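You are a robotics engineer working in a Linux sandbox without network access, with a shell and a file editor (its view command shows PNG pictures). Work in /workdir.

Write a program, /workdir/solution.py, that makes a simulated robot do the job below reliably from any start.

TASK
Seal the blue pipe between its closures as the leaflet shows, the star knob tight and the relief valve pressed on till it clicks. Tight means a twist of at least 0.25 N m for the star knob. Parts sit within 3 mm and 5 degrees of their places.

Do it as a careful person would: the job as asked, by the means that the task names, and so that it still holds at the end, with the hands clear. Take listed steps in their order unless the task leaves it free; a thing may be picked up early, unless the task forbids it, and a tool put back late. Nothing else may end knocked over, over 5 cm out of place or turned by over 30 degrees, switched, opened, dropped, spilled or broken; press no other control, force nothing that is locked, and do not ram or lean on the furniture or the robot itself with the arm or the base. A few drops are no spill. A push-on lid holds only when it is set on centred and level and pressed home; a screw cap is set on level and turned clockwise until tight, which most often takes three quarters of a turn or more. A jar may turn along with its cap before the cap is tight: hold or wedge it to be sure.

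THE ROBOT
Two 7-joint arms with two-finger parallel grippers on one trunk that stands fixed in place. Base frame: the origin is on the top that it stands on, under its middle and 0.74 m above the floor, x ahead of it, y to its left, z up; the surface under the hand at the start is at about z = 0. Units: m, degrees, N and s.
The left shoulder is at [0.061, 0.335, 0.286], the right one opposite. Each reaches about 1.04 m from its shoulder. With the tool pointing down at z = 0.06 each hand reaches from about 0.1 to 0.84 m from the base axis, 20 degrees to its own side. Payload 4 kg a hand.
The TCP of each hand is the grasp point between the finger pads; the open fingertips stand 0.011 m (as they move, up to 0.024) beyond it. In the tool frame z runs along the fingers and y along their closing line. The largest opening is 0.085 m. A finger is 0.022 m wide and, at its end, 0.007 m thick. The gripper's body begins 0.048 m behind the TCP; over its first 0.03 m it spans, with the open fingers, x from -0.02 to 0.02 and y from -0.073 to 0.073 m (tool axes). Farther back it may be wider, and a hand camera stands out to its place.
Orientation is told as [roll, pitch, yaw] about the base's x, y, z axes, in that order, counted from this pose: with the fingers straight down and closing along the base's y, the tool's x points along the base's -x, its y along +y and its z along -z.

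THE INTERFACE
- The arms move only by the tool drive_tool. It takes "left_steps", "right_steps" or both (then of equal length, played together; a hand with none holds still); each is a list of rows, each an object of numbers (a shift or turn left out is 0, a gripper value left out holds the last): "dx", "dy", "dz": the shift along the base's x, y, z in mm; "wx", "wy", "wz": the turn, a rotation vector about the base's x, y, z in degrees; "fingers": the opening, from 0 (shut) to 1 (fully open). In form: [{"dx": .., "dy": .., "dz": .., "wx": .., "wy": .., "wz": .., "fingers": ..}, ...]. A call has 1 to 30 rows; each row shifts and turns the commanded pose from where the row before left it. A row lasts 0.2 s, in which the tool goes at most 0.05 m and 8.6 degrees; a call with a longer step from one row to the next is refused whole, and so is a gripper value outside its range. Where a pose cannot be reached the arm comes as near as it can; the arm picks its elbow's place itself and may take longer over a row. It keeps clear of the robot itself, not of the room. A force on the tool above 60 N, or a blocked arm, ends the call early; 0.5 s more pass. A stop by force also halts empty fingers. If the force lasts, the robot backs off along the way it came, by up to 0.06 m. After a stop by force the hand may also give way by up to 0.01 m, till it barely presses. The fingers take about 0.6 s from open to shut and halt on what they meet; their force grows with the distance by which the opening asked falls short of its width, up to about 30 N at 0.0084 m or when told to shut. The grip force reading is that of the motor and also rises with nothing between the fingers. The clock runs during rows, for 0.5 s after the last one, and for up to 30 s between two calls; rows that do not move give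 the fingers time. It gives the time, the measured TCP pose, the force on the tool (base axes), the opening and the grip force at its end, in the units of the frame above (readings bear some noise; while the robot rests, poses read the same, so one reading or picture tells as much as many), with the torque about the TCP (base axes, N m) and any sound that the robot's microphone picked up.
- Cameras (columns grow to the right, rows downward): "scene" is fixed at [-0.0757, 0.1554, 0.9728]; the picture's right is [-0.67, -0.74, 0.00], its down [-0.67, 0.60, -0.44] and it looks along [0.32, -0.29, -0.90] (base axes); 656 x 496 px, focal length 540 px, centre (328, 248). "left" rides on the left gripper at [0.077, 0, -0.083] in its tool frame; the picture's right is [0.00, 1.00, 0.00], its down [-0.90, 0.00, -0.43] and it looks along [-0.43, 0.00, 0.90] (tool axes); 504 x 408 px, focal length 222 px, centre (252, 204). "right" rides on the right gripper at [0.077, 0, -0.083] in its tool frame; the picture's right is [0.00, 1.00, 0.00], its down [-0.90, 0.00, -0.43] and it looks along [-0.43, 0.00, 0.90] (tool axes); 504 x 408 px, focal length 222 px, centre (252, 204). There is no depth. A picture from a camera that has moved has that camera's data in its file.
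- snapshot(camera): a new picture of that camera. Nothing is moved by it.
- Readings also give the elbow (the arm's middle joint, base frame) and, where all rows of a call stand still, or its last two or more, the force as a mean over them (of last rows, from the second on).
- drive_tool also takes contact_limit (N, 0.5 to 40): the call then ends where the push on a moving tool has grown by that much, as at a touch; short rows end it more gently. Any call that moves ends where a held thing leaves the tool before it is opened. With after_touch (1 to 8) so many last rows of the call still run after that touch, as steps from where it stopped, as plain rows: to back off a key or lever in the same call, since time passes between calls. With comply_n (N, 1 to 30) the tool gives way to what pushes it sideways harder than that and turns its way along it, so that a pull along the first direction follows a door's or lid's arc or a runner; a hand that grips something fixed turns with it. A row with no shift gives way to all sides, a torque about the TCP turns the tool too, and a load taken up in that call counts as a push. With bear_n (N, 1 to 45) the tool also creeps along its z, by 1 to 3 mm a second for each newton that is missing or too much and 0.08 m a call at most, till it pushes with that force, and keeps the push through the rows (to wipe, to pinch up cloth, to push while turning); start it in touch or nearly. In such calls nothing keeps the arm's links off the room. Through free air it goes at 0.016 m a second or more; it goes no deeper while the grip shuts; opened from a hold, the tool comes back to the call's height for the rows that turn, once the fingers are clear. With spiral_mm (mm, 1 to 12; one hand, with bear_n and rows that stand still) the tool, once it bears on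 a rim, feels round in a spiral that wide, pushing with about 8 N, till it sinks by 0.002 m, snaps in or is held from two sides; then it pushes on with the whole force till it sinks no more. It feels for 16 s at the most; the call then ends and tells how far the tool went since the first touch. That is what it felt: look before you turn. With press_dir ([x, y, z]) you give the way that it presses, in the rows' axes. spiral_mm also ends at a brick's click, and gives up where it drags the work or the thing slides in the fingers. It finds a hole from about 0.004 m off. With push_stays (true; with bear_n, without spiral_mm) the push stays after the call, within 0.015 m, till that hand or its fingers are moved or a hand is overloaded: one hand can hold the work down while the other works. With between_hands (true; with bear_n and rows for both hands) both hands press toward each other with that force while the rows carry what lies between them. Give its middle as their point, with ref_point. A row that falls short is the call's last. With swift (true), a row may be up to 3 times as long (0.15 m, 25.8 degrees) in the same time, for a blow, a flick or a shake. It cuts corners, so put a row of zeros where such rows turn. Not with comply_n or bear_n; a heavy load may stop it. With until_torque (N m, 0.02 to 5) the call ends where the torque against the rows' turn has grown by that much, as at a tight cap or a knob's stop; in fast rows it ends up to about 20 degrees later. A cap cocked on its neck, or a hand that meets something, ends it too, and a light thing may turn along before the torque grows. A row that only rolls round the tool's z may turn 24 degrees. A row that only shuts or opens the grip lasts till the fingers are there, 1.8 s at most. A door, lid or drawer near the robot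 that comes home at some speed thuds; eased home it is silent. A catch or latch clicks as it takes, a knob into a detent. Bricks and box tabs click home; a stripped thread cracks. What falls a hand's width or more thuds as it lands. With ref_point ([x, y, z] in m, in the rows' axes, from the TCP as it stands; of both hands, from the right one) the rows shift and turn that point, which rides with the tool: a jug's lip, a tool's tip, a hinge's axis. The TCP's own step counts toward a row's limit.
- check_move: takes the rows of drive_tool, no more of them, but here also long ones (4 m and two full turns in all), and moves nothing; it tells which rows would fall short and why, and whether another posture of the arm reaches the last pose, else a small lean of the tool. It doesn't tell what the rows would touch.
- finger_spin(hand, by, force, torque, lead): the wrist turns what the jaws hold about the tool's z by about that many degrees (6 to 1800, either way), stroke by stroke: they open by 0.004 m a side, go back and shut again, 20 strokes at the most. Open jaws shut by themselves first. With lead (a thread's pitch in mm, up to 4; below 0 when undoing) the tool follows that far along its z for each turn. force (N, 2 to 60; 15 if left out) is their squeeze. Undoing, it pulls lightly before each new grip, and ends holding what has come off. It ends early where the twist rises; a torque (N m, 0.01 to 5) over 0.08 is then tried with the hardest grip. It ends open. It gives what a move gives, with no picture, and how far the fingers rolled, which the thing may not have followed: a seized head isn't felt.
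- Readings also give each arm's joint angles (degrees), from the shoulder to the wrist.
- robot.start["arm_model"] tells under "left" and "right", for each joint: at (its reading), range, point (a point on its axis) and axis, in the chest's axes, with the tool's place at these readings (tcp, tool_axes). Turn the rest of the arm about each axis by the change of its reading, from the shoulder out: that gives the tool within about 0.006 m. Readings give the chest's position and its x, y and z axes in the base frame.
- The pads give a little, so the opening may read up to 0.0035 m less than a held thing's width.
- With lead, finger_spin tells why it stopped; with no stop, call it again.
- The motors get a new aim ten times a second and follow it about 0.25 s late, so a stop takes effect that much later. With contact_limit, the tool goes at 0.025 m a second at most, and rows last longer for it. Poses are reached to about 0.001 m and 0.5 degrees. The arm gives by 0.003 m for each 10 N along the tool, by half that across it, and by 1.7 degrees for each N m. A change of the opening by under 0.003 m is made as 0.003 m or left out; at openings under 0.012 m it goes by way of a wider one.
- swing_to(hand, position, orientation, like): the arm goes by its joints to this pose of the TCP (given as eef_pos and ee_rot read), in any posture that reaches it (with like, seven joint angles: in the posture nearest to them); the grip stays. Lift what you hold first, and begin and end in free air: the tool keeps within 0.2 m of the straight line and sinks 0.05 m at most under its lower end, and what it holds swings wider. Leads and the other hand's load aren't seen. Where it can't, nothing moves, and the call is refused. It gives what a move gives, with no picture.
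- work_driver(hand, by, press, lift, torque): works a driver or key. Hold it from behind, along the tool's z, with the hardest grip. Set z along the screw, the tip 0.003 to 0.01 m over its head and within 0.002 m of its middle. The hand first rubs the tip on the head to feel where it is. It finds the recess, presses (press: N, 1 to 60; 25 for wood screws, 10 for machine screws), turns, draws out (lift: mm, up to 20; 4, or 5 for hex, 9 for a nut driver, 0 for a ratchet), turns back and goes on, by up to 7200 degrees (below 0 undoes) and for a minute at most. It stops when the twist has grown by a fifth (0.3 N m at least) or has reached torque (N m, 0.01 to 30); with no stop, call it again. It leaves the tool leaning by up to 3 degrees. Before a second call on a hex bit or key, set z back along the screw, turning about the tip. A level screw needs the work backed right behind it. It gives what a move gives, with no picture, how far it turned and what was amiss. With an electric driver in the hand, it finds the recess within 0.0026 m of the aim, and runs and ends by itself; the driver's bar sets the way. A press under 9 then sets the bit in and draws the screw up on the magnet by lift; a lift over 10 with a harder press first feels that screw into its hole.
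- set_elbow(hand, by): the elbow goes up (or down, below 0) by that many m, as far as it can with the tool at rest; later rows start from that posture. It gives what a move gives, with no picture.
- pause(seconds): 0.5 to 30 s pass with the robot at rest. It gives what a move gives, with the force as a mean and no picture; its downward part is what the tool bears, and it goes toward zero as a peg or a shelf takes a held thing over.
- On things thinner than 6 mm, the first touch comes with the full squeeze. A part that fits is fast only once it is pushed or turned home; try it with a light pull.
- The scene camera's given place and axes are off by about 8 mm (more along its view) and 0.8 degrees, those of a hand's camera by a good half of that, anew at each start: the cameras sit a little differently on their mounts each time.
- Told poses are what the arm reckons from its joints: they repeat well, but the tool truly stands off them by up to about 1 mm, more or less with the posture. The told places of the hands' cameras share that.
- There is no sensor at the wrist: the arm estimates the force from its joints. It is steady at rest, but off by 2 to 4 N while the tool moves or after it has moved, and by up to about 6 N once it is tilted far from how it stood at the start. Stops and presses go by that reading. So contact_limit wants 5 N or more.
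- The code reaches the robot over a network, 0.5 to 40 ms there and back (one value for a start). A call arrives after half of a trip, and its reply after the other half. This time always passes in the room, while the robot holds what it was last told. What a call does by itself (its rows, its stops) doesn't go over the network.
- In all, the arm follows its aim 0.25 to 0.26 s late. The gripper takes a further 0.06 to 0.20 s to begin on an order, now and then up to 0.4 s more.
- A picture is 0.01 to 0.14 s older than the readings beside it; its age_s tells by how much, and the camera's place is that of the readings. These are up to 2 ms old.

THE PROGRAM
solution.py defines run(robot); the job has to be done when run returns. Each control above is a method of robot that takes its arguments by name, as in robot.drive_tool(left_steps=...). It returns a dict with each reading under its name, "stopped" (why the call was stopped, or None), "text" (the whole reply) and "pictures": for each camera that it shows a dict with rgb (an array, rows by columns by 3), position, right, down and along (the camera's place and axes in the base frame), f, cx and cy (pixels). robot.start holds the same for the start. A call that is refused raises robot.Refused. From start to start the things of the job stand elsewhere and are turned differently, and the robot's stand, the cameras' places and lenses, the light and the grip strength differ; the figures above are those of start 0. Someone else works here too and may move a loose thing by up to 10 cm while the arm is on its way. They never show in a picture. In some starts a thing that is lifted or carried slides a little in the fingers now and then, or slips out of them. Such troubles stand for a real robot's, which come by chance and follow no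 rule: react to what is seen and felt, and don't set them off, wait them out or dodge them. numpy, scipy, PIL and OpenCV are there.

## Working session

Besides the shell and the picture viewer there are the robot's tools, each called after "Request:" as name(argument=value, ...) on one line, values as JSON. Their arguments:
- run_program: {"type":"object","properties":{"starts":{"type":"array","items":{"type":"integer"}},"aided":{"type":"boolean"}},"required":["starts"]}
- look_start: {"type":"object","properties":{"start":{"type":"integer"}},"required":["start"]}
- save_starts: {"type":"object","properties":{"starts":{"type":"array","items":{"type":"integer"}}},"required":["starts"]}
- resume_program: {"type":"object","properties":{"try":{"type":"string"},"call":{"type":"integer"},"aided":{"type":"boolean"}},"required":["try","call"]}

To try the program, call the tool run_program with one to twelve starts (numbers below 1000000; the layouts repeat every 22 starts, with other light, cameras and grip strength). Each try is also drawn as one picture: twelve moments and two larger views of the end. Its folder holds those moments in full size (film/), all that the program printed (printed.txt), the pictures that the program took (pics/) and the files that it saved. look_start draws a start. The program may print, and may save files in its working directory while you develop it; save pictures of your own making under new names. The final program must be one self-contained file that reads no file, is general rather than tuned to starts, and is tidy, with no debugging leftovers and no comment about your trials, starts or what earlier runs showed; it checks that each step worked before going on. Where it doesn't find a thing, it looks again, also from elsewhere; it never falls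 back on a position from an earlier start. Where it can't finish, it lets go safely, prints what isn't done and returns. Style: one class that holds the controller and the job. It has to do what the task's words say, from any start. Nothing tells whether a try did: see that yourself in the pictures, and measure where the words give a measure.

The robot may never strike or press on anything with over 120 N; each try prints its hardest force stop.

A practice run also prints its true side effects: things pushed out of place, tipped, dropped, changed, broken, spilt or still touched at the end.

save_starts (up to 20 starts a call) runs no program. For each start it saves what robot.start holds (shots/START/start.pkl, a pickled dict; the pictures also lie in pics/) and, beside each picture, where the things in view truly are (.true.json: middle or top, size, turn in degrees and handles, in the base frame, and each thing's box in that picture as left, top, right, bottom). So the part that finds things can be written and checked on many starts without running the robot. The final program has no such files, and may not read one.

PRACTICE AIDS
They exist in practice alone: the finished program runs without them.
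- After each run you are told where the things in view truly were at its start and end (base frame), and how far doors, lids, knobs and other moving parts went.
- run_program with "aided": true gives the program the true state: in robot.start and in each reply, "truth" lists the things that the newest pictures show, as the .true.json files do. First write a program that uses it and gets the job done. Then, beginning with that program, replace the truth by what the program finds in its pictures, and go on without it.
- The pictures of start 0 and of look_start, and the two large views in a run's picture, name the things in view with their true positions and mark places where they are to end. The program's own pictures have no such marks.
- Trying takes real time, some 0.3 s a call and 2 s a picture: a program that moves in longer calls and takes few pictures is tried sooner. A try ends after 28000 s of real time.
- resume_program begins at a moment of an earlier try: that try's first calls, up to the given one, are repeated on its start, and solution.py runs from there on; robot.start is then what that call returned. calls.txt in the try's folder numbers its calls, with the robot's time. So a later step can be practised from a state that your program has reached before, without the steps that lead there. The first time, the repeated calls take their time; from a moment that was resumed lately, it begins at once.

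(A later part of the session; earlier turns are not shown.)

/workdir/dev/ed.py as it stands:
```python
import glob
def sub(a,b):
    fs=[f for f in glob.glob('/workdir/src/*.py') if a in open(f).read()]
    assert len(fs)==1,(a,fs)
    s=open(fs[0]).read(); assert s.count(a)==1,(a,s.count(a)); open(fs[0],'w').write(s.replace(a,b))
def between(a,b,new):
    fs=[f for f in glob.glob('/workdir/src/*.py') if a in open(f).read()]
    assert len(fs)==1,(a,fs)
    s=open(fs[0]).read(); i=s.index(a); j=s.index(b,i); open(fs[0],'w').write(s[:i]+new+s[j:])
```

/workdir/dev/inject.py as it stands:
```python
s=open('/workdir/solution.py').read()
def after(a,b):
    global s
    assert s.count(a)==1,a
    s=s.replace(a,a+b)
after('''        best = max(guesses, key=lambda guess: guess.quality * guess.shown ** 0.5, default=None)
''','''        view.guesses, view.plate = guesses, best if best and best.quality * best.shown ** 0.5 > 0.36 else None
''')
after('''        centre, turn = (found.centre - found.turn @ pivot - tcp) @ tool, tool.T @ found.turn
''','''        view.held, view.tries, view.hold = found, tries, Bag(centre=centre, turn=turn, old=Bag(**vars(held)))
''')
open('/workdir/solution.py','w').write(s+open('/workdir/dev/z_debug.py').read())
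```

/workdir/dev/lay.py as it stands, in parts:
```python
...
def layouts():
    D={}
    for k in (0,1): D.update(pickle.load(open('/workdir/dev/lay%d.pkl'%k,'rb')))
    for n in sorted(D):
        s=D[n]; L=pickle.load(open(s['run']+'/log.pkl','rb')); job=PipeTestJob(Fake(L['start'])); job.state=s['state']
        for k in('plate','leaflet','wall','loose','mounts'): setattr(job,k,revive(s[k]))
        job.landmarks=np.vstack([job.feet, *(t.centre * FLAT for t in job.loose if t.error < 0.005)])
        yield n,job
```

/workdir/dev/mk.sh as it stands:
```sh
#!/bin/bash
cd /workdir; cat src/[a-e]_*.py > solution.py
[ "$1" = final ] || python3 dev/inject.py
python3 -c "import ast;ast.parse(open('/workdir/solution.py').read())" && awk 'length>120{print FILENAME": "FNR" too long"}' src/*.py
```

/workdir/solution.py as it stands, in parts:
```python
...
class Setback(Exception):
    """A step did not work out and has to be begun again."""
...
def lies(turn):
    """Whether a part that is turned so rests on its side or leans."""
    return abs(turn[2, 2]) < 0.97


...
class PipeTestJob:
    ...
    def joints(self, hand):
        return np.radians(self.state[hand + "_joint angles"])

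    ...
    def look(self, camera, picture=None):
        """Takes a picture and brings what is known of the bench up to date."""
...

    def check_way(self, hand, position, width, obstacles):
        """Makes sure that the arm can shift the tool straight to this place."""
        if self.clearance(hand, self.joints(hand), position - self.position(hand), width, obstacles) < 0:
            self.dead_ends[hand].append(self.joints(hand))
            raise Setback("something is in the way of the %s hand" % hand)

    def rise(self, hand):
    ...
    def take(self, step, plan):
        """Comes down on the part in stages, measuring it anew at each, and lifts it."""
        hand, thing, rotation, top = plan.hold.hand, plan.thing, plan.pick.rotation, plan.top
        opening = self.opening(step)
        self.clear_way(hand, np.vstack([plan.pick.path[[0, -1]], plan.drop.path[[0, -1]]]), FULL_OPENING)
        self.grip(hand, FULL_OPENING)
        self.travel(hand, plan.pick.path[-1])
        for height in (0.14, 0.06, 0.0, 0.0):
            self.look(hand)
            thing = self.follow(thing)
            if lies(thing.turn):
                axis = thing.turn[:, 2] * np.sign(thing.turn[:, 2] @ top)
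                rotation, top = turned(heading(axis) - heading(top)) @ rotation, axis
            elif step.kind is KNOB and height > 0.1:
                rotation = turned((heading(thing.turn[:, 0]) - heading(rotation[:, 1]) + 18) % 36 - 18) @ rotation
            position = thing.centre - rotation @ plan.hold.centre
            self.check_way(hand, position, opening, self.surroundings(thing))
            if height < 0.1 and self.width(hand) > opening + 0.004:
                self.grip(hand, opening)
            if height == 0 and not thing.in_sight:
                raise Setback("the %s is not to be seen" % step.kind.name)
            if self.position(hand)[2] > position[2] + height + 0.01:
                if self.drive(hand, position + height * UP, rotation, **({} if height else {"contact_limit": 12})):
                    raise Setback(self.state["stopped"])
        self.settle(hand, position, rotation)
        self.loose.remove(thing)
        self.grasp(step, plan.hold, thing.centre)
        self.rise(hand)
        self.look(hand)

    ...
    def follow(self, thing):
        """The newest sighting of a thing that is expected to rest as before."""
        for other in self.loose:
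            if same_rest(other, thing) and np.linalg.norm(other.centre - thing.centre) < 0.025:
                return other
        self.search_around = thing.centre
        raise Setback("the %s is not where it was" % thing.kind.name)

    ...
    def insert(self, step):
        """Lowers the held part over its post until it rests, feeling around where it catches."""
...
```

```bash
cd /workdir; sed -n 126,235p runs/044_start16/debug.txt | cut -c1-230
```

```text
LETGO pipe post 216.4031451767709
    155.8 r drive 4x{'fingers': 0.54}  -> [203.4 -71.  341.1] [0.0, -29.9, 150.0] F [0.4, 0.0, -0.1] w 45.5 0.0 ['heard: thud']
Setback: the pipe slipped out of the hand
    156.9 l drive 1x{'fingers': 0.68}  -> [362.1 247.4 369.9] [-0.1, 0.2, 77.8] F [-1.0, -0.2, -0.5] w 58.4 0.1 
    157.9 r drive 1x{'fingers': 0.68}  -> [203.4 -71.  341.1] [0.0, -29.9, 150.0] F [0.3, 0.0, 0.0] w 57.5 0.0 
   LOOK 27 scene 0.7s noplate [(0.0, 0.0)]
         peg[  18. -208.] p0 q0.94 l0.15 u1.9 | *closure[307. 206.] p0 q0.91 l0.15 u1.8 e[-0.7  0.5 -0. ] | *seal[149. 160.] p180 q0.90 l0.15 u1.8 e[-0.4  0.6 -0. ] | *knob[ 76. 149.] p0 q0.90 l0.15 u2.0 e[-0.3  0.2 -0.5] | *valve
  TRUTH [('test pipe', [0.195, -0.069, 0.096], 1)]
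STEP pipe 157.9
    161.8 r swing_to dev3 -> [214.8 -72.6 338.9] [-22.4, -20.7, -160.1] F [-2.8, -0.8, 0.6] w 57.5 0.1 
    164.8 r swing_to dev2 -> [227.1 -74.2 335.8] [-30.0, 0.1, -118.0] F [-0.6, -0.9, 0.2] w 57.5 0.0 
    167.9 r swing_to dev3 -> [238.5 -75.8 333.1] [-22.1, 20.6, -76.4] F [-0.5, -0.7, 1.0] w 57.5 0.0 
    171.0 r swing_to dev4 -> [250.6 -78.4 329.9] [-0.3, 30.0, -26.1] F [-1.8, -0.5, 0.4] w 57.5 0.0 
   LOOK 28 right 0.4s plate q0.70 s1.00 u1.9 [218.9 -54. ] yaw31.0 e[-0.1 -1.  -0.5]
         *peg[  18. -208.] p0 q0.94 l0.15 u1.9 | *closure[307. 206.] p0 q0.91 l0.15 u1.8 e[-0.7  0.5 -0. ] | *seal[149. 160.] p180 q0.90 l0.15 u1.8 e[-0.4  0.6 -0. ] | *knob[ 76. 148.] p0 q0.90 l0.15 u2.6 e[ 0.4 -0.7 -0.5] | *valv
   LOOK 29 scene 1.0s noplate [(0.0, 0.0)]
         peg[  18. -208.] p0 q0.94 l0.15 u1.9 | *closure[307. 206.] p0 q0.91 l0.15 u1.8 e[-0.7  0.5 -0. ] | *seal[149. 160.] p180 q0.90 l0.15 u1.8 e[-0.4  0.6 -0. ] | *knob[ 76. 148.] p0 q0.90 l0.15 u2.6 e[ 0.4 -0.7 -0.5] | *valve
  PLAN pipe [194.  -69.3  80. ] left cost 2.77 pick 0.50 drop 1.09 tilt 38 slant 38 [ 18.1  40.9 -39.4 107.  -17.8  46.9 -68.3]
    177.0 r swing_to dev9 -> [ 373.2 -329.   370.3] [0.2, -0.1, -52.0] F [0.4, -1.4, -0.4] w 57.5 0.2 
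    177.9 l drive 1x{'fingers': 1.0}  -> [362.1 247.3 369.8] [-0.1, 0.2, 77.8] F [-0.9, -0.1, -0.5] w 85.1 0.2 
    182.9 l swing_to dev1 -> [316.4  69.  350.3] [16.1, -3.0, 142.8] F [-1.8, 1.4, -1.4] w 85.1 0.1 
    187.8 l swing_to dev1 -> [201.6 -65.  379.3] [0.0, -38.0, -149.9] F [-0.1, 0.9, -2.2] w 85.1 0.1 
   LOOK 30 left 0.9s noplate [(0.65, 0.29)]
         *peg[  18. -208.] p0 q0.94 l0.15 u1.9 | closure[307. 206.] p0 q0.91 l0.15 u1.8 | seal[149. 160.] p180 q0.90 l0.15 u1.8 | knob[ 76. 148.] p0 q0.90 l0.15 u2.6 | valve[204. 227.] p90 q0.79 l0.15 u1.7 | *pipe[194. -69.] p0 q0
    190.1 l drive 4x{'dy': 0.01, 'dz': -23.75, 'wz': -0.03}  -> [201.5 -64.7 283.2] [-0.1, -38.1, -150.0] F [-1.8, 1.6, -1.1] w 85.1 0.0 
   LOOK 31 left 0.6s plate q0.59 s0.38 u3.9 [218.4 -53.4] yaw30.8 e[-0.6 -0.4 -0.5]
         *peg[  18. -208.] p0 q0.94 l0.15 u1.9 | closure[307. 206.] p0 q0.91 l0.15 u1.8 | seal[149. 160.] p180 q0.90 l0.15 u1.8 | *knob[ 76. 148.] p0 q0.90 l0.15 u2.6 e[ 0.4 -0.7 -0.5] | valve[204. 227.] p90 q0.79 l0.15 u1.7 | peg
    191.8 l drive 1x{'fingers': 0.68}  -> [201.4 -64.7 283.7] [0.0, -38.0, -150.0] F [-2.0, 1.7, -1.0] w 58.4 0.0 
    192.9 l drive 3x{'dx': -1.03, 'dy': -0.84, 'dz': -26.47}  -> [198.3 -67.8 204.2] [-0.1, -38.1, -150.0] F [-0.4, 1.5, -1.4] w 58.4 0.0 
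   LOOK 32 left 1.1s plate q0.58 s0.43 u2.8 [217.9 -53.6] yaw31.0 e[-1.1 -0.6 -0.5]
         peg[  18. -208.] p0 q0.94 l0.15 u1.9 | closure[307. 206.] p0 q0.91 l0.15 u1.8 | seal[149. 160.] p180 q0.90 l0.15 u1.8 | knob[ 76. 148.] p0 q0.90 l0.15 u2.6 | valve[204. 227.] p90 q0.79 l0.15 u1.7 | peg[ 132. -108.] p0 q0.
    196.9 l drive 2x{'dx': -1.24, 'dy': -0.48, 'dz': -29.95, 'wx': -0.01, 'wy': -0.06, 'wz': 0.03} {'contact_limit': 12} -> [196.  -68.2 144.3] [0.0, -38.0, -150.0] F [-2.2, 1.0, -1.6] w 58.4 0.0 
   LOOK 33 left 0.3s noplate [(0.56, 0.39)]
         peg[  18. -208.] p0 q0.94 l0.15 u1.9 | closure[307. 206.] p0 q0.91 l0.15 u1.8 | seal[149. 160.] p180 q0.90 l0.15 u1.8 | knob[ 76. 148.] p0 q0.90 l0.15 u2.6 | valve[204. 227.] p90 q0.79 l0.15 u1.7 | peg[ 132. -108.] p0 q0.
    198.0 l drive 1x{'dx': -2.61, 'dy': -2.13}  -> [193.7 -70.7 144.3] [0.0, -38.0, -150.0] F [-2.1, 0.7, -2.3] w 58.4 0.1 
      joints [ 19.9  40.4 -38.6 107.3 -19.2  46.3 -68.2]
    199.4 l drive 1x{'fingers': 0.0}  -> [193.5 -70.8 144.4] [0.0, -38.0, -150.0] F [-2.3, 0.8, -2.2] w 39.6 33.5 
    202.3 l drive 12x{'dz': 18.75}  -> [193.4 -70.  370.1] [0.0, -37.9, -150.0] F [-0.9, 1.5, -3.8] w 39.6 33.8 
   LOOK 34 left 0.7s plate q0.75 s0.28 u6.3 [218.3 -53.1] yaw30.7 e[-0.7 -0.1 -0.5] | HELD q[0.45, 0.6, 0.58, 0.52, 0.62, 0.69, 0.78] s0.85 d[-1.2 -0.1 -0.4] r[ 0.4 -0.9 -0.3] e[ -9.6  -5.5 -15.3] T1 ADOPT now e[ -9.6  -5.5 -15.3]
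    204.3 l swing_to dev1 -> [207.6 -63.2 358. ] [0.6, -37.4, -165.1] F [-1.0, 0.7, -2.3] w 39.6 33.7 
   LOOK 35 left 0.7s plate q0.78 s0.34 u5.1 [218.  -53.1] yaw31.1 e[-1.  -0.1 -0.5] | HELD q[0.57, 0.6, 0.57, 0.53, 0.62, 0.78, 0.78] s0.86 d[-0.  -0.1 -0.1] r[-0.1 -0.   0.1] e[-10.6  -2.7 -14.4] T1 now e[-10.6  -2.9 -14.4] T1
      joints [ 21.2  28.8 -41.   78.1 -17.7  89.3 -73.5]
    207.2 l drive 8x{'dx': 0.03, 'dy': 0.06, 'dz': -4.94, 'wx': 0.01, 'wy': -0.04} {'contact_limit': 8} -> [207.8 -62.2 319. ] [0.7, -36.7, -165.0] F [-0.4, 1.3, -1.8] w 39.6 33.5 
      foot 195.5 (rest 28.0)
   LOOK 36 left 0.5s plate q0.74 s0.29 u5.6 [217.6 -52.9] yaw31.5 e[-1.4  0.1 -0.5] | HELD q[0.62, 0.64, 0.62, 0.58, 0.65, 0.74, 0.81] s0.86 d[ 0.  -0.1 -0.1] r[-0.2 -0.   0.1] e[-10.6  -2.7 -15.5] T2 now e[-10.6  -2.8 -15.5] T2
      joints [ 21.3  29.9 -40.1  83.4 -16.7  83.3 -70.9]
    211.7 l drive 29x{'dy': -0.02, 'dz': -4.91, 'wy': 0.01} {'contact_limit': 8} -> [207.7 -62.3 242.9] [0.7, -37.2, -165.1] F [-1.0, 1.0, -0.1] w 39.6 33.4 ["stopped in row 18 (left hand): the force on the tool changed by as much
      foot 119.4 (rest 28.0)
    212.8 l drive 3x{'dz': 4.0}  -> [207.5 -62.4 255.1] [0.8, -37.1, -165.2] F [-0.9, -0.1, -2.3] w 39.6 34.1 
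   LOOK 37 left 0.7s noplate [(0.7, 0.22)] | HELD q[0.65, 0.69, 0.67, 0.63, 0.69, 0.84, 0.15] s0.86 d[-0.1 -0.  -0. ] r[-0.2 -0.1  0.1] e[-10.4  -3.1 -15.3] T1 now e[-10.3  -3.1 -15.4] T1
      joints [ 21.9  33.7 -38.4  90.5 -15.8  74.  -66.4]
    215.0 l drive 16x{'dx': 0.02, 'dy': -0.02, 'dz': -4.91, 'wx': 0.01} {'contact_limit': 8} -> [207.1 -61.7 242.9] [0.6, -37.2, -165.1] F [-1.0, 0.1, -0.6] w 39.6 33.7 ["stopped in row 5 (left hand): the force on the tool changed
      foot 119.4 (rest 28.0)
    216.1 l drive 3x{'dz': 4.0}  -> [207.5 -61.9 255.3] [0.4, -37.2, -165.0] F [-2.0, -0.5, -2.7] w 39.6 33.7 
   LOOK 38 left 0.6s noplate [(0.66, 0.23)] | HELD q[0.66, 0.7, 0.69, 0.65, 0.71, 0.86, 0.13] s0.86 d[-0.1 -0.  -0. ] r[-0.2 -0.1  0.1] e[-10.6  -3.3 -15.1] T1 now e[-10.5  -3.3 -15.2] T1
    217.4 l drive 1x{'dx': 2.07, 'dy': -0.83, 'dz': 0.01, 'wx': -0.16, 'wy': -0.16}  -> [208.5 -62.4 254.6] [0.7, -37.5, -165.2] F [-3.8, -0.1, -2.2] w 39.6 33.3 
    218.1 l drive 1x{'dx': 1.07, 'dy': -0.33, 'dz': 0.71, 'wx': 0.15, 'wy': -0.39, 'wz': 0.02}  -> [208.7 -62.8 254.7] [0.3, -37.3, -165.2] F [-5.4, -0.5, -4.2] w 39.6 33.4 
    218.8 l drive 1x{'dx': 0.87, 'dy': 0.07, 'dz': 0.61, 'wx': -0.21, 'wy': -0.28, 'wz': 0.26}  -> [209.6 -62.6 255. ] [0.4, -37.1, -164.9] F [-5.3, 1.2, -3.2] w 39.6 33.7 
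      joints [ 22.2  33.9 -37.9  89.9 -15.8  74.6 -66.5]
    220.4 l drive 16x{'dy': -0.01, 'dz': -4.91, 'wx': -0.01} {'contact_limit': 8} -> [210.5 -62.6 242.3] [0.9, -36.9, -165.4] F [-3.4, 1.5, -1.0] w 39.6 34.1 ["stopped in row 5 (left hand): the force on the tool changed by as much
      foot 118.8 (rest 28.0)
    221.5 l drive 3x{'dz': 4.0}  -> [210.2 -63.3 253.5] [0.9, -36.7, -164.9] F [-4.8, 0.2, -3.5] w 39.6 34.3 
   LOOK 39 left 0.7s noplate [(0.69, 0.25)] | HELD q[0.47, 0.66, 0.66, 0.63, 0.7, 0.83, 0.17] s0.86 d[-1.7  0.   0.2] r[-0.1 -1.9  0.1] e[-10.6  -3.5 -14.2] ADOPT now e[-10.6  -3.5 -14.2]
    222.9 l drive 1x{'dx': -4.57, 'dy': 0.3, 'dz': 0.23, 'wx': 0.75, 'wy': -1.35}  -> [206.9 -62.9 254.4] [0.7, -34.9, -164.8] F [-2.9, 0.6, -2.8] w 39.6 34.1 
    223.6 l drive 1x{'dx': -1.27, 'dy': -0.1, 'dz': -0.67, 'wx': 0.13, 'wy': 0.35, 'wz': 0.02}  -> [206.9 -62.5 254.4] [0.4, -34.9, -164.6] F [-0.9, 0.8, -1.7] w 39.6 33.9 
    224.3 l drive 1x{'dx': -1.27, 'dy': -0.5, 'dz': -0.67, 'wx': -0.11, 'wy': 0.28, 'wz': -0.01}  -> [204.8 -63.2 253.5] [0.5, -35.4, -164.7] F [-1.0, 1.2, -2.0] w 39.6 34.1 
      joints [ 23.4  32.5 -37.3  91.  -15.5  73.2 -67.4]
    225.8 l drive 16x{'dx': 0.05, 'dy': 0.01, 'dz': -4.85, 'wx': 0.01, 'wy': -0.01} {'contact_limit': 8} -> [205.1 -63.8 242.8] [0.5, -35.3, -164.7] F [-0.4, 1.7, -0.6] w 39.6 34.2 ["stopped in row 4 (left hand): the force on the 
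      foot 119.9 (rest 28.0)
    226.9 l drive 3x{'dz': 4.0}  -> [204.9 -62.9 254.8] [0.6, -35.3, -164.7] F [-1.1, 1.2, -2.1] w 39.6 33.8 
   LOOK 40 left 0.7s plate q0.76 s0.24 u5.9 [218.1 -52.9] yaw31.6 e[-0.9  0.1 -0.5] | HELD q[0.67, 0.68, 0.69, 0.65, 0.72, 0.78, 0.14] s0.86 d[-0.   0.  -0.1] r[-0. -0.  0.] e[-10.5  -3.4 -14. ] T1 now e[-10.5  -3.4 -14.1] T1
    228.3 l drive 1x{'dx': 3.28, 'dy': 1.37, 'dz': 0.01, 'wx': 0.15, 'wy': -0.06}  -> [208.  -62.1 254.2] [0.4, -35.5, -164.6] F [-2.3, 0.4, -2.7] w 39.6 33.6 
    229.0 l drive 1x{'dx': 0.18, 'dy': 0.57, 'dz': 0.61, 'wx': 0.05, 'wy': -0.3, 'wz': 0.02}  -> [207.1 -61.6 255.2] [0.7, -35.1, -164.8] F [-3.3, -0.4, -2.6] w 39.6 34.2 
    229.7 l drive 1x{'dx': 1.08, 'dy': 0.07, 'dz': -0.39, 'wx': 0.18, 'wy': 0.15, 'wz': 0.04}  -> [208.2 -61.8 254.8] [0.3, -35.6, -164.7] F [-4.0, -0.8, -2.0] w 39.6 33.7 
      joints [ 23.3  32.7 -36.9  90.4 -15.6  74.  -67. ]
    231.2 l drive 16x{'dy': 0.02, 'dz': -4.93, 'wy': -0.03} {'contact_limit': 8} -> [208.6 -61.2 242.6] [-0.1, -35.3, -164.6] F [-2.2, 0.2, -0.7] w 39.6 34.1 ["stopped in row 5 (left hand): the force on the tool changed by as much
      foot 119.7 (rest 28.0)
    232.3 l drive 3x{'dz': 4.0}  -> [208.7 -61.6 253.4] [0.1, -35.2, -164.7] F [-3.5, -0.1, -3.4] w 39.6 34.2 
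   LOOK 41 left 0.7s noplate [(0.7, 0.24)] | HELD q[0.59, 0.67, 0.66, 0.63, 0.7, 0.79, 0.49] s0.85 d[-0.3  0.   0.9] r[-0.1 -1.2  0. ] e[-10.4  -2.8 -15. ] ADOPT now e[-10.4  -2.8 -15. ]
    233.7 l drive 1x{'dx': -2.73, 'dy': -3.11, 'dz': 0.16, 'wx': 0.13, 'wy': -1.17}  -> [206.9 -63.9 254.4] [0.3, -33.9, -164.8] F [-1.5, 1.2, -2.1] w 39.6 33.6 
    234.5 l drive 1x{'dx': -0.93, 'dy': -0.81, 'dz': -0.84, 'wx': -0.05, 'wy': 0.13, 'wz': -0.01}  -> [206.2 -64.7 254.2] [0.4, -33.8, -164.9] F [-1.0, 1.0, -1.4] w 39.6 33.7 
      joints [ 24.8  31.8 -36.3  90.5 -14.8  73.3 -68. ]
    235.9 l drive 16x{'dx': -0.01, 'dz': -4.85, 'wy': 0.02} {'contact_limit': 8} -> [206.3 -64.8 242.9] [0.3, -33.8, -164.8] F [-0.1, 1.2, -0.7] w 39.6 33.6 ["stopped in row 5 (left hand): the force on the tool changed by as much 
      foot 119.3 (rest 28.0)
    237.0 l drive 3x{'dz': 4.0}  -> [206.  -64.7 255. ] [0.5, -33.8, -164.9] F [-0.5, 1.1, -3.4] w 39.6 33.6 
   LOOK 42 left 0.6s plate q0.74 s0.25 u5.7 [217.4 -52.8] yaw31.8 e[-1.6  0.2 -0.5] | HELD q[0.65, 0.67, 0.66, 0.61, 0.69, 0.76, 0.55] s0.85 d[-0.   0.  -0.1] r[-0.  -0.1  0. ] e[-10.5  -2.9 -15.5] T2 now e[-10.5  -2.9 -15.6] T2
    238.3 l drive 1x{'dx': -0.03, 'dy': 2.93, 'dz': -0.03, 'wx': 0.08, 'wy': 0.27}  -> [206.4 -62.5 254.8] [-0.1, -34.1, -164.6] F [-0.8, 0.6, -2.7] w 39.6 33.3 
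    239.0 l drive 1x{'dx': -0.43, 'dy': 0.73, 'dz': 0.17, 'wx': -0.32, 'wy': -0.15, 'wz': 0.04}  -> [205.4 -61.6 254.5] [0.4, -33.8, -164.9] F [-0.3, 0.8, -2.2] w 39.6 33.6 
      joints [ 24.6  31.4 -36.   91.1 -15.1  73.3 -67.6]
    240.5 l drive 16x{'dx': 0.04, 'dy': -0.01, 'dz': -4.87, 'wy': 0.02} {'contact_limit': 8} -> [205.9 -62.2 243. ] [0.3, -33.8, -164.8] F [-1.1, 2.4, 0.0] w 39.6 34.1 ["stopped in row 5 (left hand): the force on the tool changed 
      foot 119.4 (rest 28.0)
    241.6 l drive 3x{'dz': 4.0}  -> [205.3 -61.4 254.6] [0.4, -33.9, -164.9] F [-1.2, 0.9, -2.7] w 39.6 33.9 
   LOOK 43 left 0.7s noplate [(0.68, 0.23)] | HELD q[0.67, 0.68, 0.67, 0.63, 0.69, 0.76, 0.59] s0.85 d[-0.   0.  -0.1] r[-0. -0.  0.] e[-10.3  -2.5 -15.9] T2 now e[-10.3  -2.5 -16. ] T2
    243.0 l drive 1x{'dx': 2.37, 'dy': -3.32, 'dz': -0.02, 'wx': 0.03, 'wy': 0.15}  -> [207.8 -64.9 254.9] [0.3, -34.6, -164.8] F [-1.2, 0.3, -2.6] w 39.6 34.0 
      joints [ 24.8  32.2 -35.7  90.1 -15.5  74.  -67.3]
    244.5 l drive 16x{'dx': -0.01, 'dy': 0.01, 'dz': -4.89, 'wx': 0.01, 'wy': -0.03} {'contact_limit': 8} -> [207.7 -64.8 242.6] [0.2, -34.6, -164.8] F [-0.6, 0.6, -0.4] w 39.6 33.8 ["stopped in row 5 (left hand): the force on the
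      foot 119.1 (rest 28.0)
    245.6 l drive 3x{'dz': 4.0}  -> [207.6 -64.7 255.1] [0.3, -34.3, -164.9] F [-2.2, 0.4, -2.1] w 39.6 34.1 
Setback: the pipe does not go into its place
    247.3 l drive 6x{'dz': 18.86}  -> [207.9 -64.7 368. ] [0.3, -34.0, -164.9] F [-0.7, 0.8, -3.0] w 39.6 34.0 
   LOOK 44 scene 1.0s plate q0.75 s0.97 u22.2 [212.1 -63.3] yaw31.8 e[ -6.9 -10.3  -0.5]
  TRUTH [('test pipe', [0.211, -0.064, 0.32], 1)]
STEP pipe 247.3
    250.4 l swing_to dev1 -> [181.  -86.7 368.3] [3.1, -30.7, -153.1] F [-0.5, 1.5, -2.4] w 39.6 33.5 
    251.8 l swing_to dev2 -> [189.4 -77.1 365.5] [3.2, -32.3, -133.6] F [-1.2, 0.9, -1.4] w 39.6 33.9 
    252.8 l swing_to dev9 -> [203.8 -58.5 358.8] [0.4, -33.9, -120.1] F [-1.0, 0.8, -2.3] w 39.6 33.7 
   LOOK 45 left 0.3s noplate [(0.57, 0.35)] | HELD q[0.65, 0.69, 0.67, 0.62, 0.8, 0.78, 0.7] s0.85 d[-0.2  0.1 -0. ] r[-0.1 -0.2  0.1] e[ -4.4  -8.8 -15.7] T1 now e[ -4.4  -8.7 -15.8] T1
      joints [ 43.1   4.   -3.1 102.7 -35.3  66.8 -93.8]
    257.0 l drive 9x{'dx': -0.05, 'dy': -0.06, 'dz': -4.47, 'wx': -0.01, 'wy': 0.01} {'contact_limit': 8} -> [203.7 -59.6 318. ] [0.4, -33.9, -120.2] F [-1.5, 0.8, -0.7] w 39.6 34.0 
      foot 194.4 (rest 28.0)
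```

```bash
cd /workdir; sed -n 575,700p runs/044_start5/debug.txt | cut -c1-230
```

```text
    989.1 r swing_to dev4 -> [  32.1 -167.9  309.5] [-31.8, -13.8, -60.3] F [0.2, -0.2, -1.2] w 58.0 0.0 
    992.5 r swing_to dev1 -> [ -87.2 -446.5  269.7] [-42.8, -19.8, -10.9] F [2.5, -0.4, -2.3] w 58.0 0.1 
    997.8 r swing_to dev3 -> [-126.9 -327.5  307.4] [-0.2, 45.0, 124.7] F [2.1, -0.9, -0.1] w 58.0 0.0 
   LOOK 114 right 0.2s noplate [(0.56, 0.12)]
         peg[222. 167.] p0 q0.94 l0.15 u2.3 | *valve[  59. -399.] p90 q0.78 l0.10 u2.4 e[1.  1.7 0.2] T90
   LOOK 115 scene 0.1s noplate [(0.0, 0.0)]
         *peg[222. 167.] p0 q0.94 l0.15 u2.3 | valve[  59. -399.] p90 q0.78 l0.10 u2.4
  PLAN relief valve [  59.  -399.3   11.2] right cost 3.74 pick 1.43 drop 0.35 tilt 52 slant 38 [ -52.2   58.2   29.2  127.9  -19.    53.7 -149. ]
   1000.3 r drive 1x{'fingers': 1.0}  -> [-126.8 -327.6  307.4] [-0.3, 45.0, 124.6] F [2.1, -0.8, -0.1] w 84.8 0.1 
   1005.3 r swing_to dev2 -> [ -59.8 -271.9  319.4] [-37.1, -3.4, 30.8] F [3.0, -0.8, -1.2] w 84.8 0.1 
   1009.5 r swing_to dev3 -> [   9.  -276.7  349.6] [3.9, -30.6, -67.2] F [0.7, -0.1, -1.8] w 84.8 0.0 
   1011.6 r swing_to dev2 -> [  -7.5 -230.3  350. ] [10.3, -26.6, -94.9] F [1.7, -1.6, -1.2] w 85.2 0.1 
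   1016.3 r swing_to dev1 -> [ 175.6 -296.9  294.2] [41.5, 3.1, 94.7] F [-0.2, -0.8, -0.3] w 84.8 0.1 
   1019.1 r swing_to dev1 -> [ 149.2 -389.4  272.4] [37.3, 32.4, 23.6] F [1.0, -0.7, 0.5] w 84.8 0.0 
   1021.0 r swing_to dev1 -> [ 110.9 -416.   264.9] [24.4, 45.5, -18.0] F [-0.5, -2.5, -0.4] w 84.8 0.1 
Setback: it found no way there; nothing moved
   LOOK 116 scene 0.1s noplate [(0.0, 0.0)]
         *peg[222. 167.] p0 q0.94 l0.15 u2.3 | valve[  59. -399.] p90 q0.78 l0.10 u2.4
  TRUTH [('relief valve', [0.058, -0.401, 0.011], 90)]
STEP relief valve 1021.0
   1023.5 r swing_to dev1 -> [ 134.8 -502.9  271.4] [0.0, 45.2, -50.8] F [1.7, -1.4, 0.2] w 85.2 0.1 
   LOOK 117 right 0.2s plate q0.56 s0.81 u5.9 [172.2  26.1] yaw-76.9 e[ 0.2  1.1 -0.5]
         *peg[222. 167.] p0 q0.94 l0.15 u2.3 | *valve[  58. -401.] p90 q0.83 l0.15 u1.8 e[-0.4 -0.4  0.2] T90
  PLAN relief valve [  57.6 -401.4   11.2] right cost 4.63 pick 1.71 drop 0.61 tilt 45 slant 45 [-73.3  49.4   0.1 132.8   5.8  42.8  -0.2]
   1025.2 r drive 1x{'fingers': 1.0}  -> [ 134.7 -502.6  271.3] [0.0, 45.2, -50.6] F [1.8, -1.3, 0.4] w 84.8 0.1 
   1029.7 r swing_to dev1 -> [ 123.3 -482.2  276.5] [45.5, 5.5, 21.0] F [-0.2, -1.9, -0.4] w 84.8 0.1 
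   1034.5 r swing_to dev2 -> [  75.9 -432.   266.6] [11.3, -44.3, 95.4] F [1.1, -1.1, 0.6] w 84.8 0.0 
   1036.0 r swing_to dev3 -> [  66.  -421.   262.1] [-0.1, -45.1, 112.5] F [1.7, -1.9, -0.7] w 84.8 0.0 
   LOOK 118 right 0.1s plate q0.51 s0.86 u7.8 [170.7  29.6] yaw-77.6 e[-1.3  4.6 -0.5]
         *peg[222. 167.] p0 q0.94 l0.15 u2.3 | *valve[  58. -401.] p90 q0.83 l0.15 u1.8 e[-0.4 -0.4  0.2] T90
   1038.0 r drive 4x{'dx': -0.04, 'dy': -0.1, 'dz': -23.81, 'wx': -0.03, 'wy': 0.01, 'wz': -0.03}  -> [  65.8 -421.7  166.1] [-0.1, -45.4, 112.5] F [-0.7, -2.2, -1.0] w 84.8 0.2 
   LOOK 119 right 0.1s noplate [(0.44, 0.66)]
         peg[222. 167.] p0 q0.94 l0.15 u2.3 | *valve[  57. -400.] p90 q0.76 l0.15 u1.4 e[-0.8  1.2  0.2] T90
   1039.9 r drive 1x{'fingers': 0.37}  -> [  65.7 -421.5  166.9] [0.1, -44.9, 112.3] F [-0.3, -1.7, 0.0] w 31.2 0.1 
   1041.3 r drive 3x{'dx': -0.1, 'dy': 0.57, 'dz': -26.68, 'wx': 0.04, 'wy': -0.01, 'wz': -0.01}  -> [  65.1 -419.7   86.1] [0.1, -45.2, 112.4] F [1.9, -1.3, 0.5] w 31.2 0.1 
   LOOK 120 right 0.1s noplate [(0.27, 0.84)]
         peg[222. 167.] p0 q0.94 l0.15 u2.3 | *valve[  57. -400.] p90 q0.76 l0.15 u1.4 e[-0.8  1.2  0.2] T90
   1044.8 r drive 2x{'dx': 0.14, 'dy': -0.05, 'dz': -29.62, 'wx': -0.08, 'wy': -0.07, 'wz': -0.07} {'contact_limit': 12} -> [  65.5 -420.1   27.2] [0.0, -45.0, 111.9] F [0.5, -1.5, 0.8] w 31.2 0.0 
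   LOOK 121 right 0.1s noplate [(0.19, 0.77)]
         peg[222. 167.] p0 q0.94 l0.15 u2.3 | *valve[  57. -400.] p90 q0.76 l0.15 u1.4 e[-0.8  1.2  0.2] T90
      joints [-72.1  49.3   2.1 133.2   4.   42.4   2. ]
   1046.6 r drive 1x{'fingers': 0.0}  -> [  65.6 -420.2   27.3] [0.0, -44.9, 111.9] F [0.8, -1.0, 1.2] w 22.0 36.3 
   1048.0 r drive 12x{'dz': 19.62}  -> [  65.5 -420.3   95.6] [0.1, -44.8, 111.8] F [0.8, -2.6, -1.4] w 0.0 28.4 ['stopped in row 4 (right hand): the held thing left the tool; the commanded pose is now the measured one']
Setback: the relief valve slipped out of the hand
   1049.4 r drive 1x{'fingers': 0.68}  -> [  65.5 -420.2   95.9] [0.1, -44.9, 111.9] F [0.2, -1.2, -0.5] w 58.4 0.2 
   1051.7 r drive 8x{'dz': 19.94}  -> [  65.5 -420.1  254.9] [0.2, -44.7, 111.7] F [1.5, -1.8, -1.5] w 58.4 0.0 
   LOOK 122 scene 0.1s noplate [(0.0, 0.0)]
         *peg[222. 167.] p0 q0.94 l0.15 u2.3
  TRUTH [('relief valve', [0.061, -0.401, 0.011], 90)]
STEP relief valve 1051.7
   1055.5 r swing_to dev0 -> [ -17.9 -493.7  319.6] [0.1, -0.2, 50.6] F [2.4, -0.9, -0.2] w 58.4 0.0 
   LOOK 123 right 0.1s noplate [(0.0, 0.0)]
         peg[222. 167.] p0 q0.94 l0.15 u2.3 | *valve[  59. -400.] p90 q0.64 l0.04 u2.2 e[-2.3  0.8  0.2] T90
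   LOOK 124 scene 0.1s noplate [(0.0, 0.0)]
         *peg[222. 167.] p0 q0.94 l0.15 u2.3 | valve[  59. -400.] p90 q0.64 l0.04 u2.2
  PLAN relief valve [  58.7 -400.2   11.2] right cost 5.69 pick 3.72 drop 0.31 tilt 52 slant 38 [ -46.6   58.3   29.2  128.3  -17.8   52.7 -148.7]
   1057.8 r drive 1x{'fingers': 1.0}  -> [ -17.8 -493.5  319.4] [-0.1, 0.2, 50.7] F [1.8, -0.4, -0.5] w 85.2 0.0 
   1061.8 r swing_to dev3 -> [  34.4 -464.7  276.2] [25.5, 8.9, -1.5] F [1.5, -1.9, -0.5] w 85.2 0.0 
   1064.5 r swing_to dev0 -> [  54.4 -443.7  264.9] [25.6, 31.7, -24.9] F [0.0, -1.9, -0.1] w 85.2 0.0 
   1066.5 r swing_to dev0 -> [  62.7 -432.9  262.2] [17.5, 43.1, -39.9] F [0.8, -3.5, -0.5] w 85.2 0.0 
Setback: it found no way there; nothing moved
   LOOK 125 scene 0.1s noplate [(0.0, 0.0)]
         *peg[222. 167.] p0 q0.94 l0.15 u2.3 | valve[  59. -400.] p90 q0.64 l0.04 u2.2
  TRUTH [('relief valve', [0.061, -0.401, 0.011], 90)]
STEP relief valve 1066.5
   1070.1 r swing_to dev3 -> [ 181.4 -363.8  271. ] [-0.1, 45.0, 19.7] F [-0.3, -0.9, -0.7] w 85.2 0.0 
   LOOK 126 right 0.2s noplate [(0.3, 0.18)]
         peg[222. 167.] p0 q0.94 l0.15 u2.3 | *valve[  61. -403.] p90 q0.81 l0.15 u1.8 e[-0.  -2.   0.2] T90
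  PLAN relief valve [  61.  -403.    11.2] right cost 4.69 pick 1.83 drop 0.39 tilt 45 slant 45 [-47.8  53.5  31.5 133.4 -21.5  46.7  35. ]
   1071.9 r drive 1x{'fingers': 1.0}  -> [ 181.5 -364.   271. ] [0.0, 45.0, 19.6] F [-0.7, -1.2, -0.3] w 85.2 0.0 
   1076.7 r swing_to dev0 -> [ 117.9 -455.4  306. ] [46.5, 19.6, 48.4] F [0.9, -1.4, 0.1] w 85.2 0.1 
   1080.5 r swing_to dev0 -> [  87.7 -441.4  283.3] [42.7, -23.1, 68.7] F [1.3, -2.7, 0.9] w 85.2 0.0 
   1084.4 r swing_to dev3 -> [  70.  -422.6  262.1] [0.2, -45.1, 114.7] F [0.9, -2.7, -0.5] w 85.2 0.1 
   LOOK 127 right 0.1s plate q0.46 s0.85 u7.8 [171.2  30.7] yaw-77.9 e[-0.8  5.7 -0.5]
         *peg[222. 167.] p0 q0.94 l0.15 u2.3 | *valve[  61. -403.] p90 q0.81 l0.15 u1.8 e[-0.  -2.   0.2] T90
   1086.3 r drive 4x{'dx': 0.02, 'dy': -0.01, 'dz': -23.81, 'wx': -0.01, 'wy': -0.04}  -> [  70.  -422.3  166.6] [-0.3, -45.1, 115.0] F [1.6, -2.2, -0.2] w 85.2 0.1 
   LOOK 128 right 0.1s plate q0.44 s0.78 u13.1 [171.4  36. ] yaw-77.4 e[-0.6 11.  -0.5]
         *peg[222. 167.] p0 q0.94 l0.15 u2.3 | *valve[  60. -400.] p90 q0.77 l0.15 u1.4 e[-1.   0.9  0.2] T90
   1088.4 r drive 1x{'fingers': 0.37}  -> [  70.  -422.4  166.9] [-0.3, -44.9, 115.0] F [2.0, -1.8, -0.3] w 31.6 0.0 
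   1089.9 r drive 3x{'dx': -0.28, 'dy': 0.89, 'dz': -26.68, 'wy': 0.08, 'wz': 0.03}  -> [  68.8 -419.3   86.1] [0.0, -45.0, 115.0] F [1.0, -1.9, 0.1] w 31.6 0.0 
   LOOK 129 right 0.1s noplate [(0.29, 0.85)]
         peg[222. 167.] p0 q0.94 l0.15 u2.3 | *valve[  60. -400.] p90 q0.77 l0.15 u1.4 e[-1.   0.9  0.2] T90
   1093.5 r drive 2x{'dx': 0.18, 'dy': -0.22, 'dz': -29.62, 'wz': -0.05} {'contact_limit': 12} -> [  69.3 -420.1   27.1] [-0.1, -44.9, 115.0] F [0.4, -2.0, 0.8] w 31.6 0.0 
   LOOK 130 right 0.1s noplate [(0.22, 0.79)]
         peg[222. 167.] p0 q0.94 l0.15 u2.3 | *valve[  60. -400.] p90 q0.77 l0.15 u1.4 e[-1.   0.9  0.2] T90
      joints [-47.7  53.4  31.6 134.  -21.7  46.2  35.3]
   1095.0 r drive 1x{'fingers': 0.0}  -> [  69.4 -420.2   27.3] [-0.1, -44.8, 115.0] F [0.5, -2.5, 0.8] w 22.0 36.0 
   1098.2 r drive 12x{'dz': 19.55}  -> [  69.  -420.3  262.1] [0.1, -45.2, 114.9] F [1.2, -0.7, -0.9] w 21.6 35.9 
   LOOK 131 right 0.1s plate q0.49 s0.84 u7.8 [166.4  30.5] yaw-75.7 e[-5.6  5.5 -0.5] | HELD q[0.26, 0.31, 0.3, 0.2, 0.48, 0.46, 0.53] s0.71 d[ 0.1 -0.1  0.1] r[0.  0.1 0. ] e[-3.3  4.9 10. ] T46 now e[-3.4  4.9 10.2] T46
   1102.3 r swing_to dev0 -> [ 280.5 -370.2  312.3] [-31.1, 3.9, -161.2] F [0.6, -2.3, -0.7] w 21.6 36.0 
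   1105.5 r swing_to dev1 -> [ 273.7 -117.8  287. ] [-14.8, 37.6, -79.8] F [1.1, -1.4, -1.0] w 21.6 36.3 
   1107.3 r swing_to dev0 -> [196.9 -42.5 277.4] [0.4, 45.1, -44.8] F [0.7, -2.4, -0.1] w 21.6 35.8 
   LOOK 132 right 0.1s plate q0.78 s0.35 u5.1 [170.7  24.7] yaw-76.1 e[-1.3 -0.3 -0.5] | HELD q[0.34, 0.44, 0.45, 0.38, 0.57, 0.29, 0.76] s0.76 d[ 9.6 -0.2  4.3] r[ 0.1 39.7  0.1] e[-1.5 -0.2 -1. ] T44 ADOPT now e[-1.5 -0.2 -1. ] 
   1110.1 r drive 8x{'dx': -0.82, 'dy': 0.87, 'dz': 1.6, 'wx': -3.91, 'wy': -3.87}  -> [191.3 -35.4 289.5] [-0.2, 0.9, -45.2] F [1.0, -0.6, -3.1] w 21.6 35.6 
   1111.0 r drive 1x{'dx': -0.92, 'dy': -0.16, 'dz': 0.74, 'wx': 0.32, 'wy': -0.06, 'wz': 0.26}  -> [189.8 -35.7 290.6] [0.1, 1.3, -44.6] F [2.7, -0.7, -1.6] w 21.6 35.7 
   1111.9 r drive 1x{'dx': 0.58, 'dy': 0.14, 'dz': -0.36, 'wx': -0.17, 'wy': -0.13, 'wz': -0.34}  -> [191.  -35.7 290.6] [0.1, 1.3, -45.1] F [3.0, -0.7, -2.2] w 21.6 35.6 
      joints [ 21.8   6.2 -46.8 105.4   3.6  69.8  65.3]
Setback: something is in the way of the right hand
   LOOK 133 scene 0.1s noplate [(0.0, 0.0)]
  TRUTH [('relief valve', [0.186, -0.03, 0.261], 0)]
STEP relief valve 1111.9
   1116.6 r swing_to dev3 -> [207.3 -37.  289.2] [5.8, 1.0, -99.6] F [2.9, -0.1, -2.2] w 21.6 36.1 
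   1118.5 r swing_to dev1 -> [192.3 -36.5 286.7] [2.3, 1.6, -115.0] F [1.7, -1.7, -1.2] w 21.6 36.2 
   1119.7 r swing_to dev2 -> [183.2 -36.4 286.2] [0.0, 0.9, -120.0] F [2.8, -0.4, -2.0] w 21.6 35.9 
   LOOK 134 right 0.1s plate q0.79 s0.80 u2.1 [172.2  23.6] yaw-76.5 e[ 0.2 -1.4 -0.5] | HELD q[0.58, 0.59, 0.57, 0.56, 0.58, 0.59, 0.58] s0.76 d[-0.   0.1 -0. ] r[-0.1 -0.  -0. ] e[-0.  -1.4 -1. ] now e[-0.1 -1.3 -1. ]
   1121.0 r drive 1x{'dx': -0.26, 'dy': -1.54, 'dz': -0.02, 'wx': 0.12, 'wy': -0.16}  -> [183.1 -38.4 286. ] [0.0, 0.9, -119.9] F [3.0, -0.5, -0.9] w 21.6 36.1 
      joints [  2.   12.4 -75.9 106.7  13.2  69.9 -21.9]
   1129.0 r drive 30x{'dx': -0.01, 'dy': 0.02, 'dz': -6.04, 'wy': -0.01} {'contact_limit': 8} -> [182.8 -38.4 106.3] [0.3, 1.5, -119.8] F [1.4, -0.2, -0.4] w 21.6 35.9 
      foot 55.1 (rest 33.5)
   LOOK 135 right 0.1s plate q0.54 s0.65 u1.5 [172.2  23.4] yaw-76.2 e[ 0.2 -1.6 -0.5] | HELD q[0.39, 0.39, 0.4, 0.1, 0.19, 0.3, 0.18] s0.75 d[-0.   0.2 -0. ] r[ 0. -0.  0.] e[-0.1 -1.2 -0.9] T1 now e[-0.2 -1.1 -0.9] T1
   1130.3 r drive 1x{'dx': 0.53, 'dy': 0.36, 'dz': 0.04, 'wx': -0.25, 'wy': 0.4}  -> [183.1 -37.2 105.9] [0.1, 0.8, -119.9] F [1.5, -1.9, -2.5] w 21.6 35.9 
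   1131.2 r drive 1x{'dx': 0.23, 'dy': -0.84, 'dz': 0.44, 'wx': 0.26, 'wy': -0.12, 'wz': 0.1}  -> [184.  -38.8 106.5] [0.3, 1.4, -119.9] F [1.8, -0.1, -2.5] w 21.6 35.5 
   1132.2 r drive 1x{'dx': -0.67, 'dy': 0.76, 'dz': -0.16, 'wx': -0.16, 'wy': 0.35, 'wz': 0.1}  -> [182.9 -37.3 106.1] [-0.2, 1.0, -119.9] F [2.0, -1.4, -2.6] w 21.6 35.9 
      joints [ 28.6  29.9 -51.7 126.4  38.2  39.4 -46.9]
   1134.3 r drive 7x{'dx': 0.06, 'dy': -0.1, 'dz': -4.77, 'wx': -0.01, 'wy': -0.04} {'contact_limit': 10} -> [183.  -37.3  83.9] [0.2, 1.4, -119.8] F [2.7, 2.1, -2.1] w 21.6 36.2 ["stopped in row 7 (right hand): the force on the t
      foot 32.7 (rest 33.5)
   1135.5 r drive 1x{'fingers': 0.39}  -> [183.8 -38.5  83.8] [0.3, 1.1, -119.8] F [2.0, -0.6, -1.3] w 33.1 0.1 
   LOOK 136 right 0.0s noplate [(0.43, 0.65)]
         peg[219. 170.] p0 q0.92 l0.15 u2.2
      SEAT relief valve foot 33.3 (rest 33.5, home 28.0) q0.50 s1.00 [-0.3  0.4] tilt 0  e[-0.2 -0.4 -0.7] T1
   1137.0 r drive 2x{'dz': 21.61}  -> [183.2 -39.1 126.8] [0.3, 1.2, -119.8] F [2.0, 1.5, -0.1] w 33.1 0.0 
   1138.4 r drive 1x{'fingers': 0.0}  -> [183.3 -38.9 126.6] [0.3, 1.1, -119.8] F [1.9, 1.5, 0.3] w 0.0 26.7 
   1139.5 r drive 1x{'dx': 3.53, 'dy': 7.51, 'dz': -22.59}  -> [186.8 -31.3 104.2] [0.3, 1.0, -119.8] F [2.3, 0.3, -2.1] w 0.0 26.9 
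      joints [ 30.3  30.2 -49.8 125.4  38.2  39.5 -46.6]
   1140.4 r drive 1x{'dx': 0.05, 'dy': -0.06, 'dz': -2.0}  -> [186.9 -30.6 102.1] [0.3, 1.1, -119.8] F [1.2, 0.9, -0.8] w 0.0 26.7 
   1141.4 r drive 1x{'dx': -0.07, 'dy': -0.79, 'dz': -2.0}  -> [186.7 -31.8 100.1] [0.3, 1.1, -119.8] F [2.1, 0.3, -2.1] w 0.0 26.6 
```

```bash
cd /workdir; python3 - <<'E'
import sys; sys.path.insert(0,'/workdir/dev')
from ed import *
sub('''    def check_way(self, hand, position, width, obstacles):
''','''    def dead_end(self, hand, reason):
        """A setback after which the arm shuns its present posture."""
        self.dead_ends[hand].append(self.joints(hand))
        return Setback(reason)

    def check_way(self, hand, position, width, obstacles):
''')
sub('''            self.dead_ends[hand].append(self.joints(hand))
            raise Setback("something is in the way of the %s hand" % hand)
''','''            raise self.dead_end(hand, "something is in the way of the %s hand" % hand)
''')
sub('''        """Comes down on the part in stages, measuring it anew at each, and lifts it."""
''','''        """Comes down on the part in stages, measuring it anew at each, and lifts it.

        A neighbour may hide the part from very near, so after a failure the sighting of the stage before will do.
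        """
''')
sub('''            self.look(hand)
            thing = self.follow(thing)
            if lies(thing.turn):''','''            trusted = thing.in_sight and self.failures
            self.look(hand)
            thing = self.follow(thing)
            if lies(thing.turn):''')
sub('''            if height == 0 and not thing.in_sight:
                raise Setback("the %s is not to be seen" % step.kind.name)
''','''            if height == 0 and not (thing.in_sight or trusted):
                raise self.dead_end(hand, "the %s is not to be seen" % step.kind.name)
''')
E
dev/mk.sh; sed 's/^_SEED=.*/_SEED=7; _P=.4/' dev/z_drop.py >> solution.py; grep -n "_SEED" runs/044_start11/solution.py | head -2
```

```text
1940:_SEED=7; _P=.4
1942:    g=np.random.default_rng([_SEED,int(abs(s.position('left')).sum()*1e4)])
```

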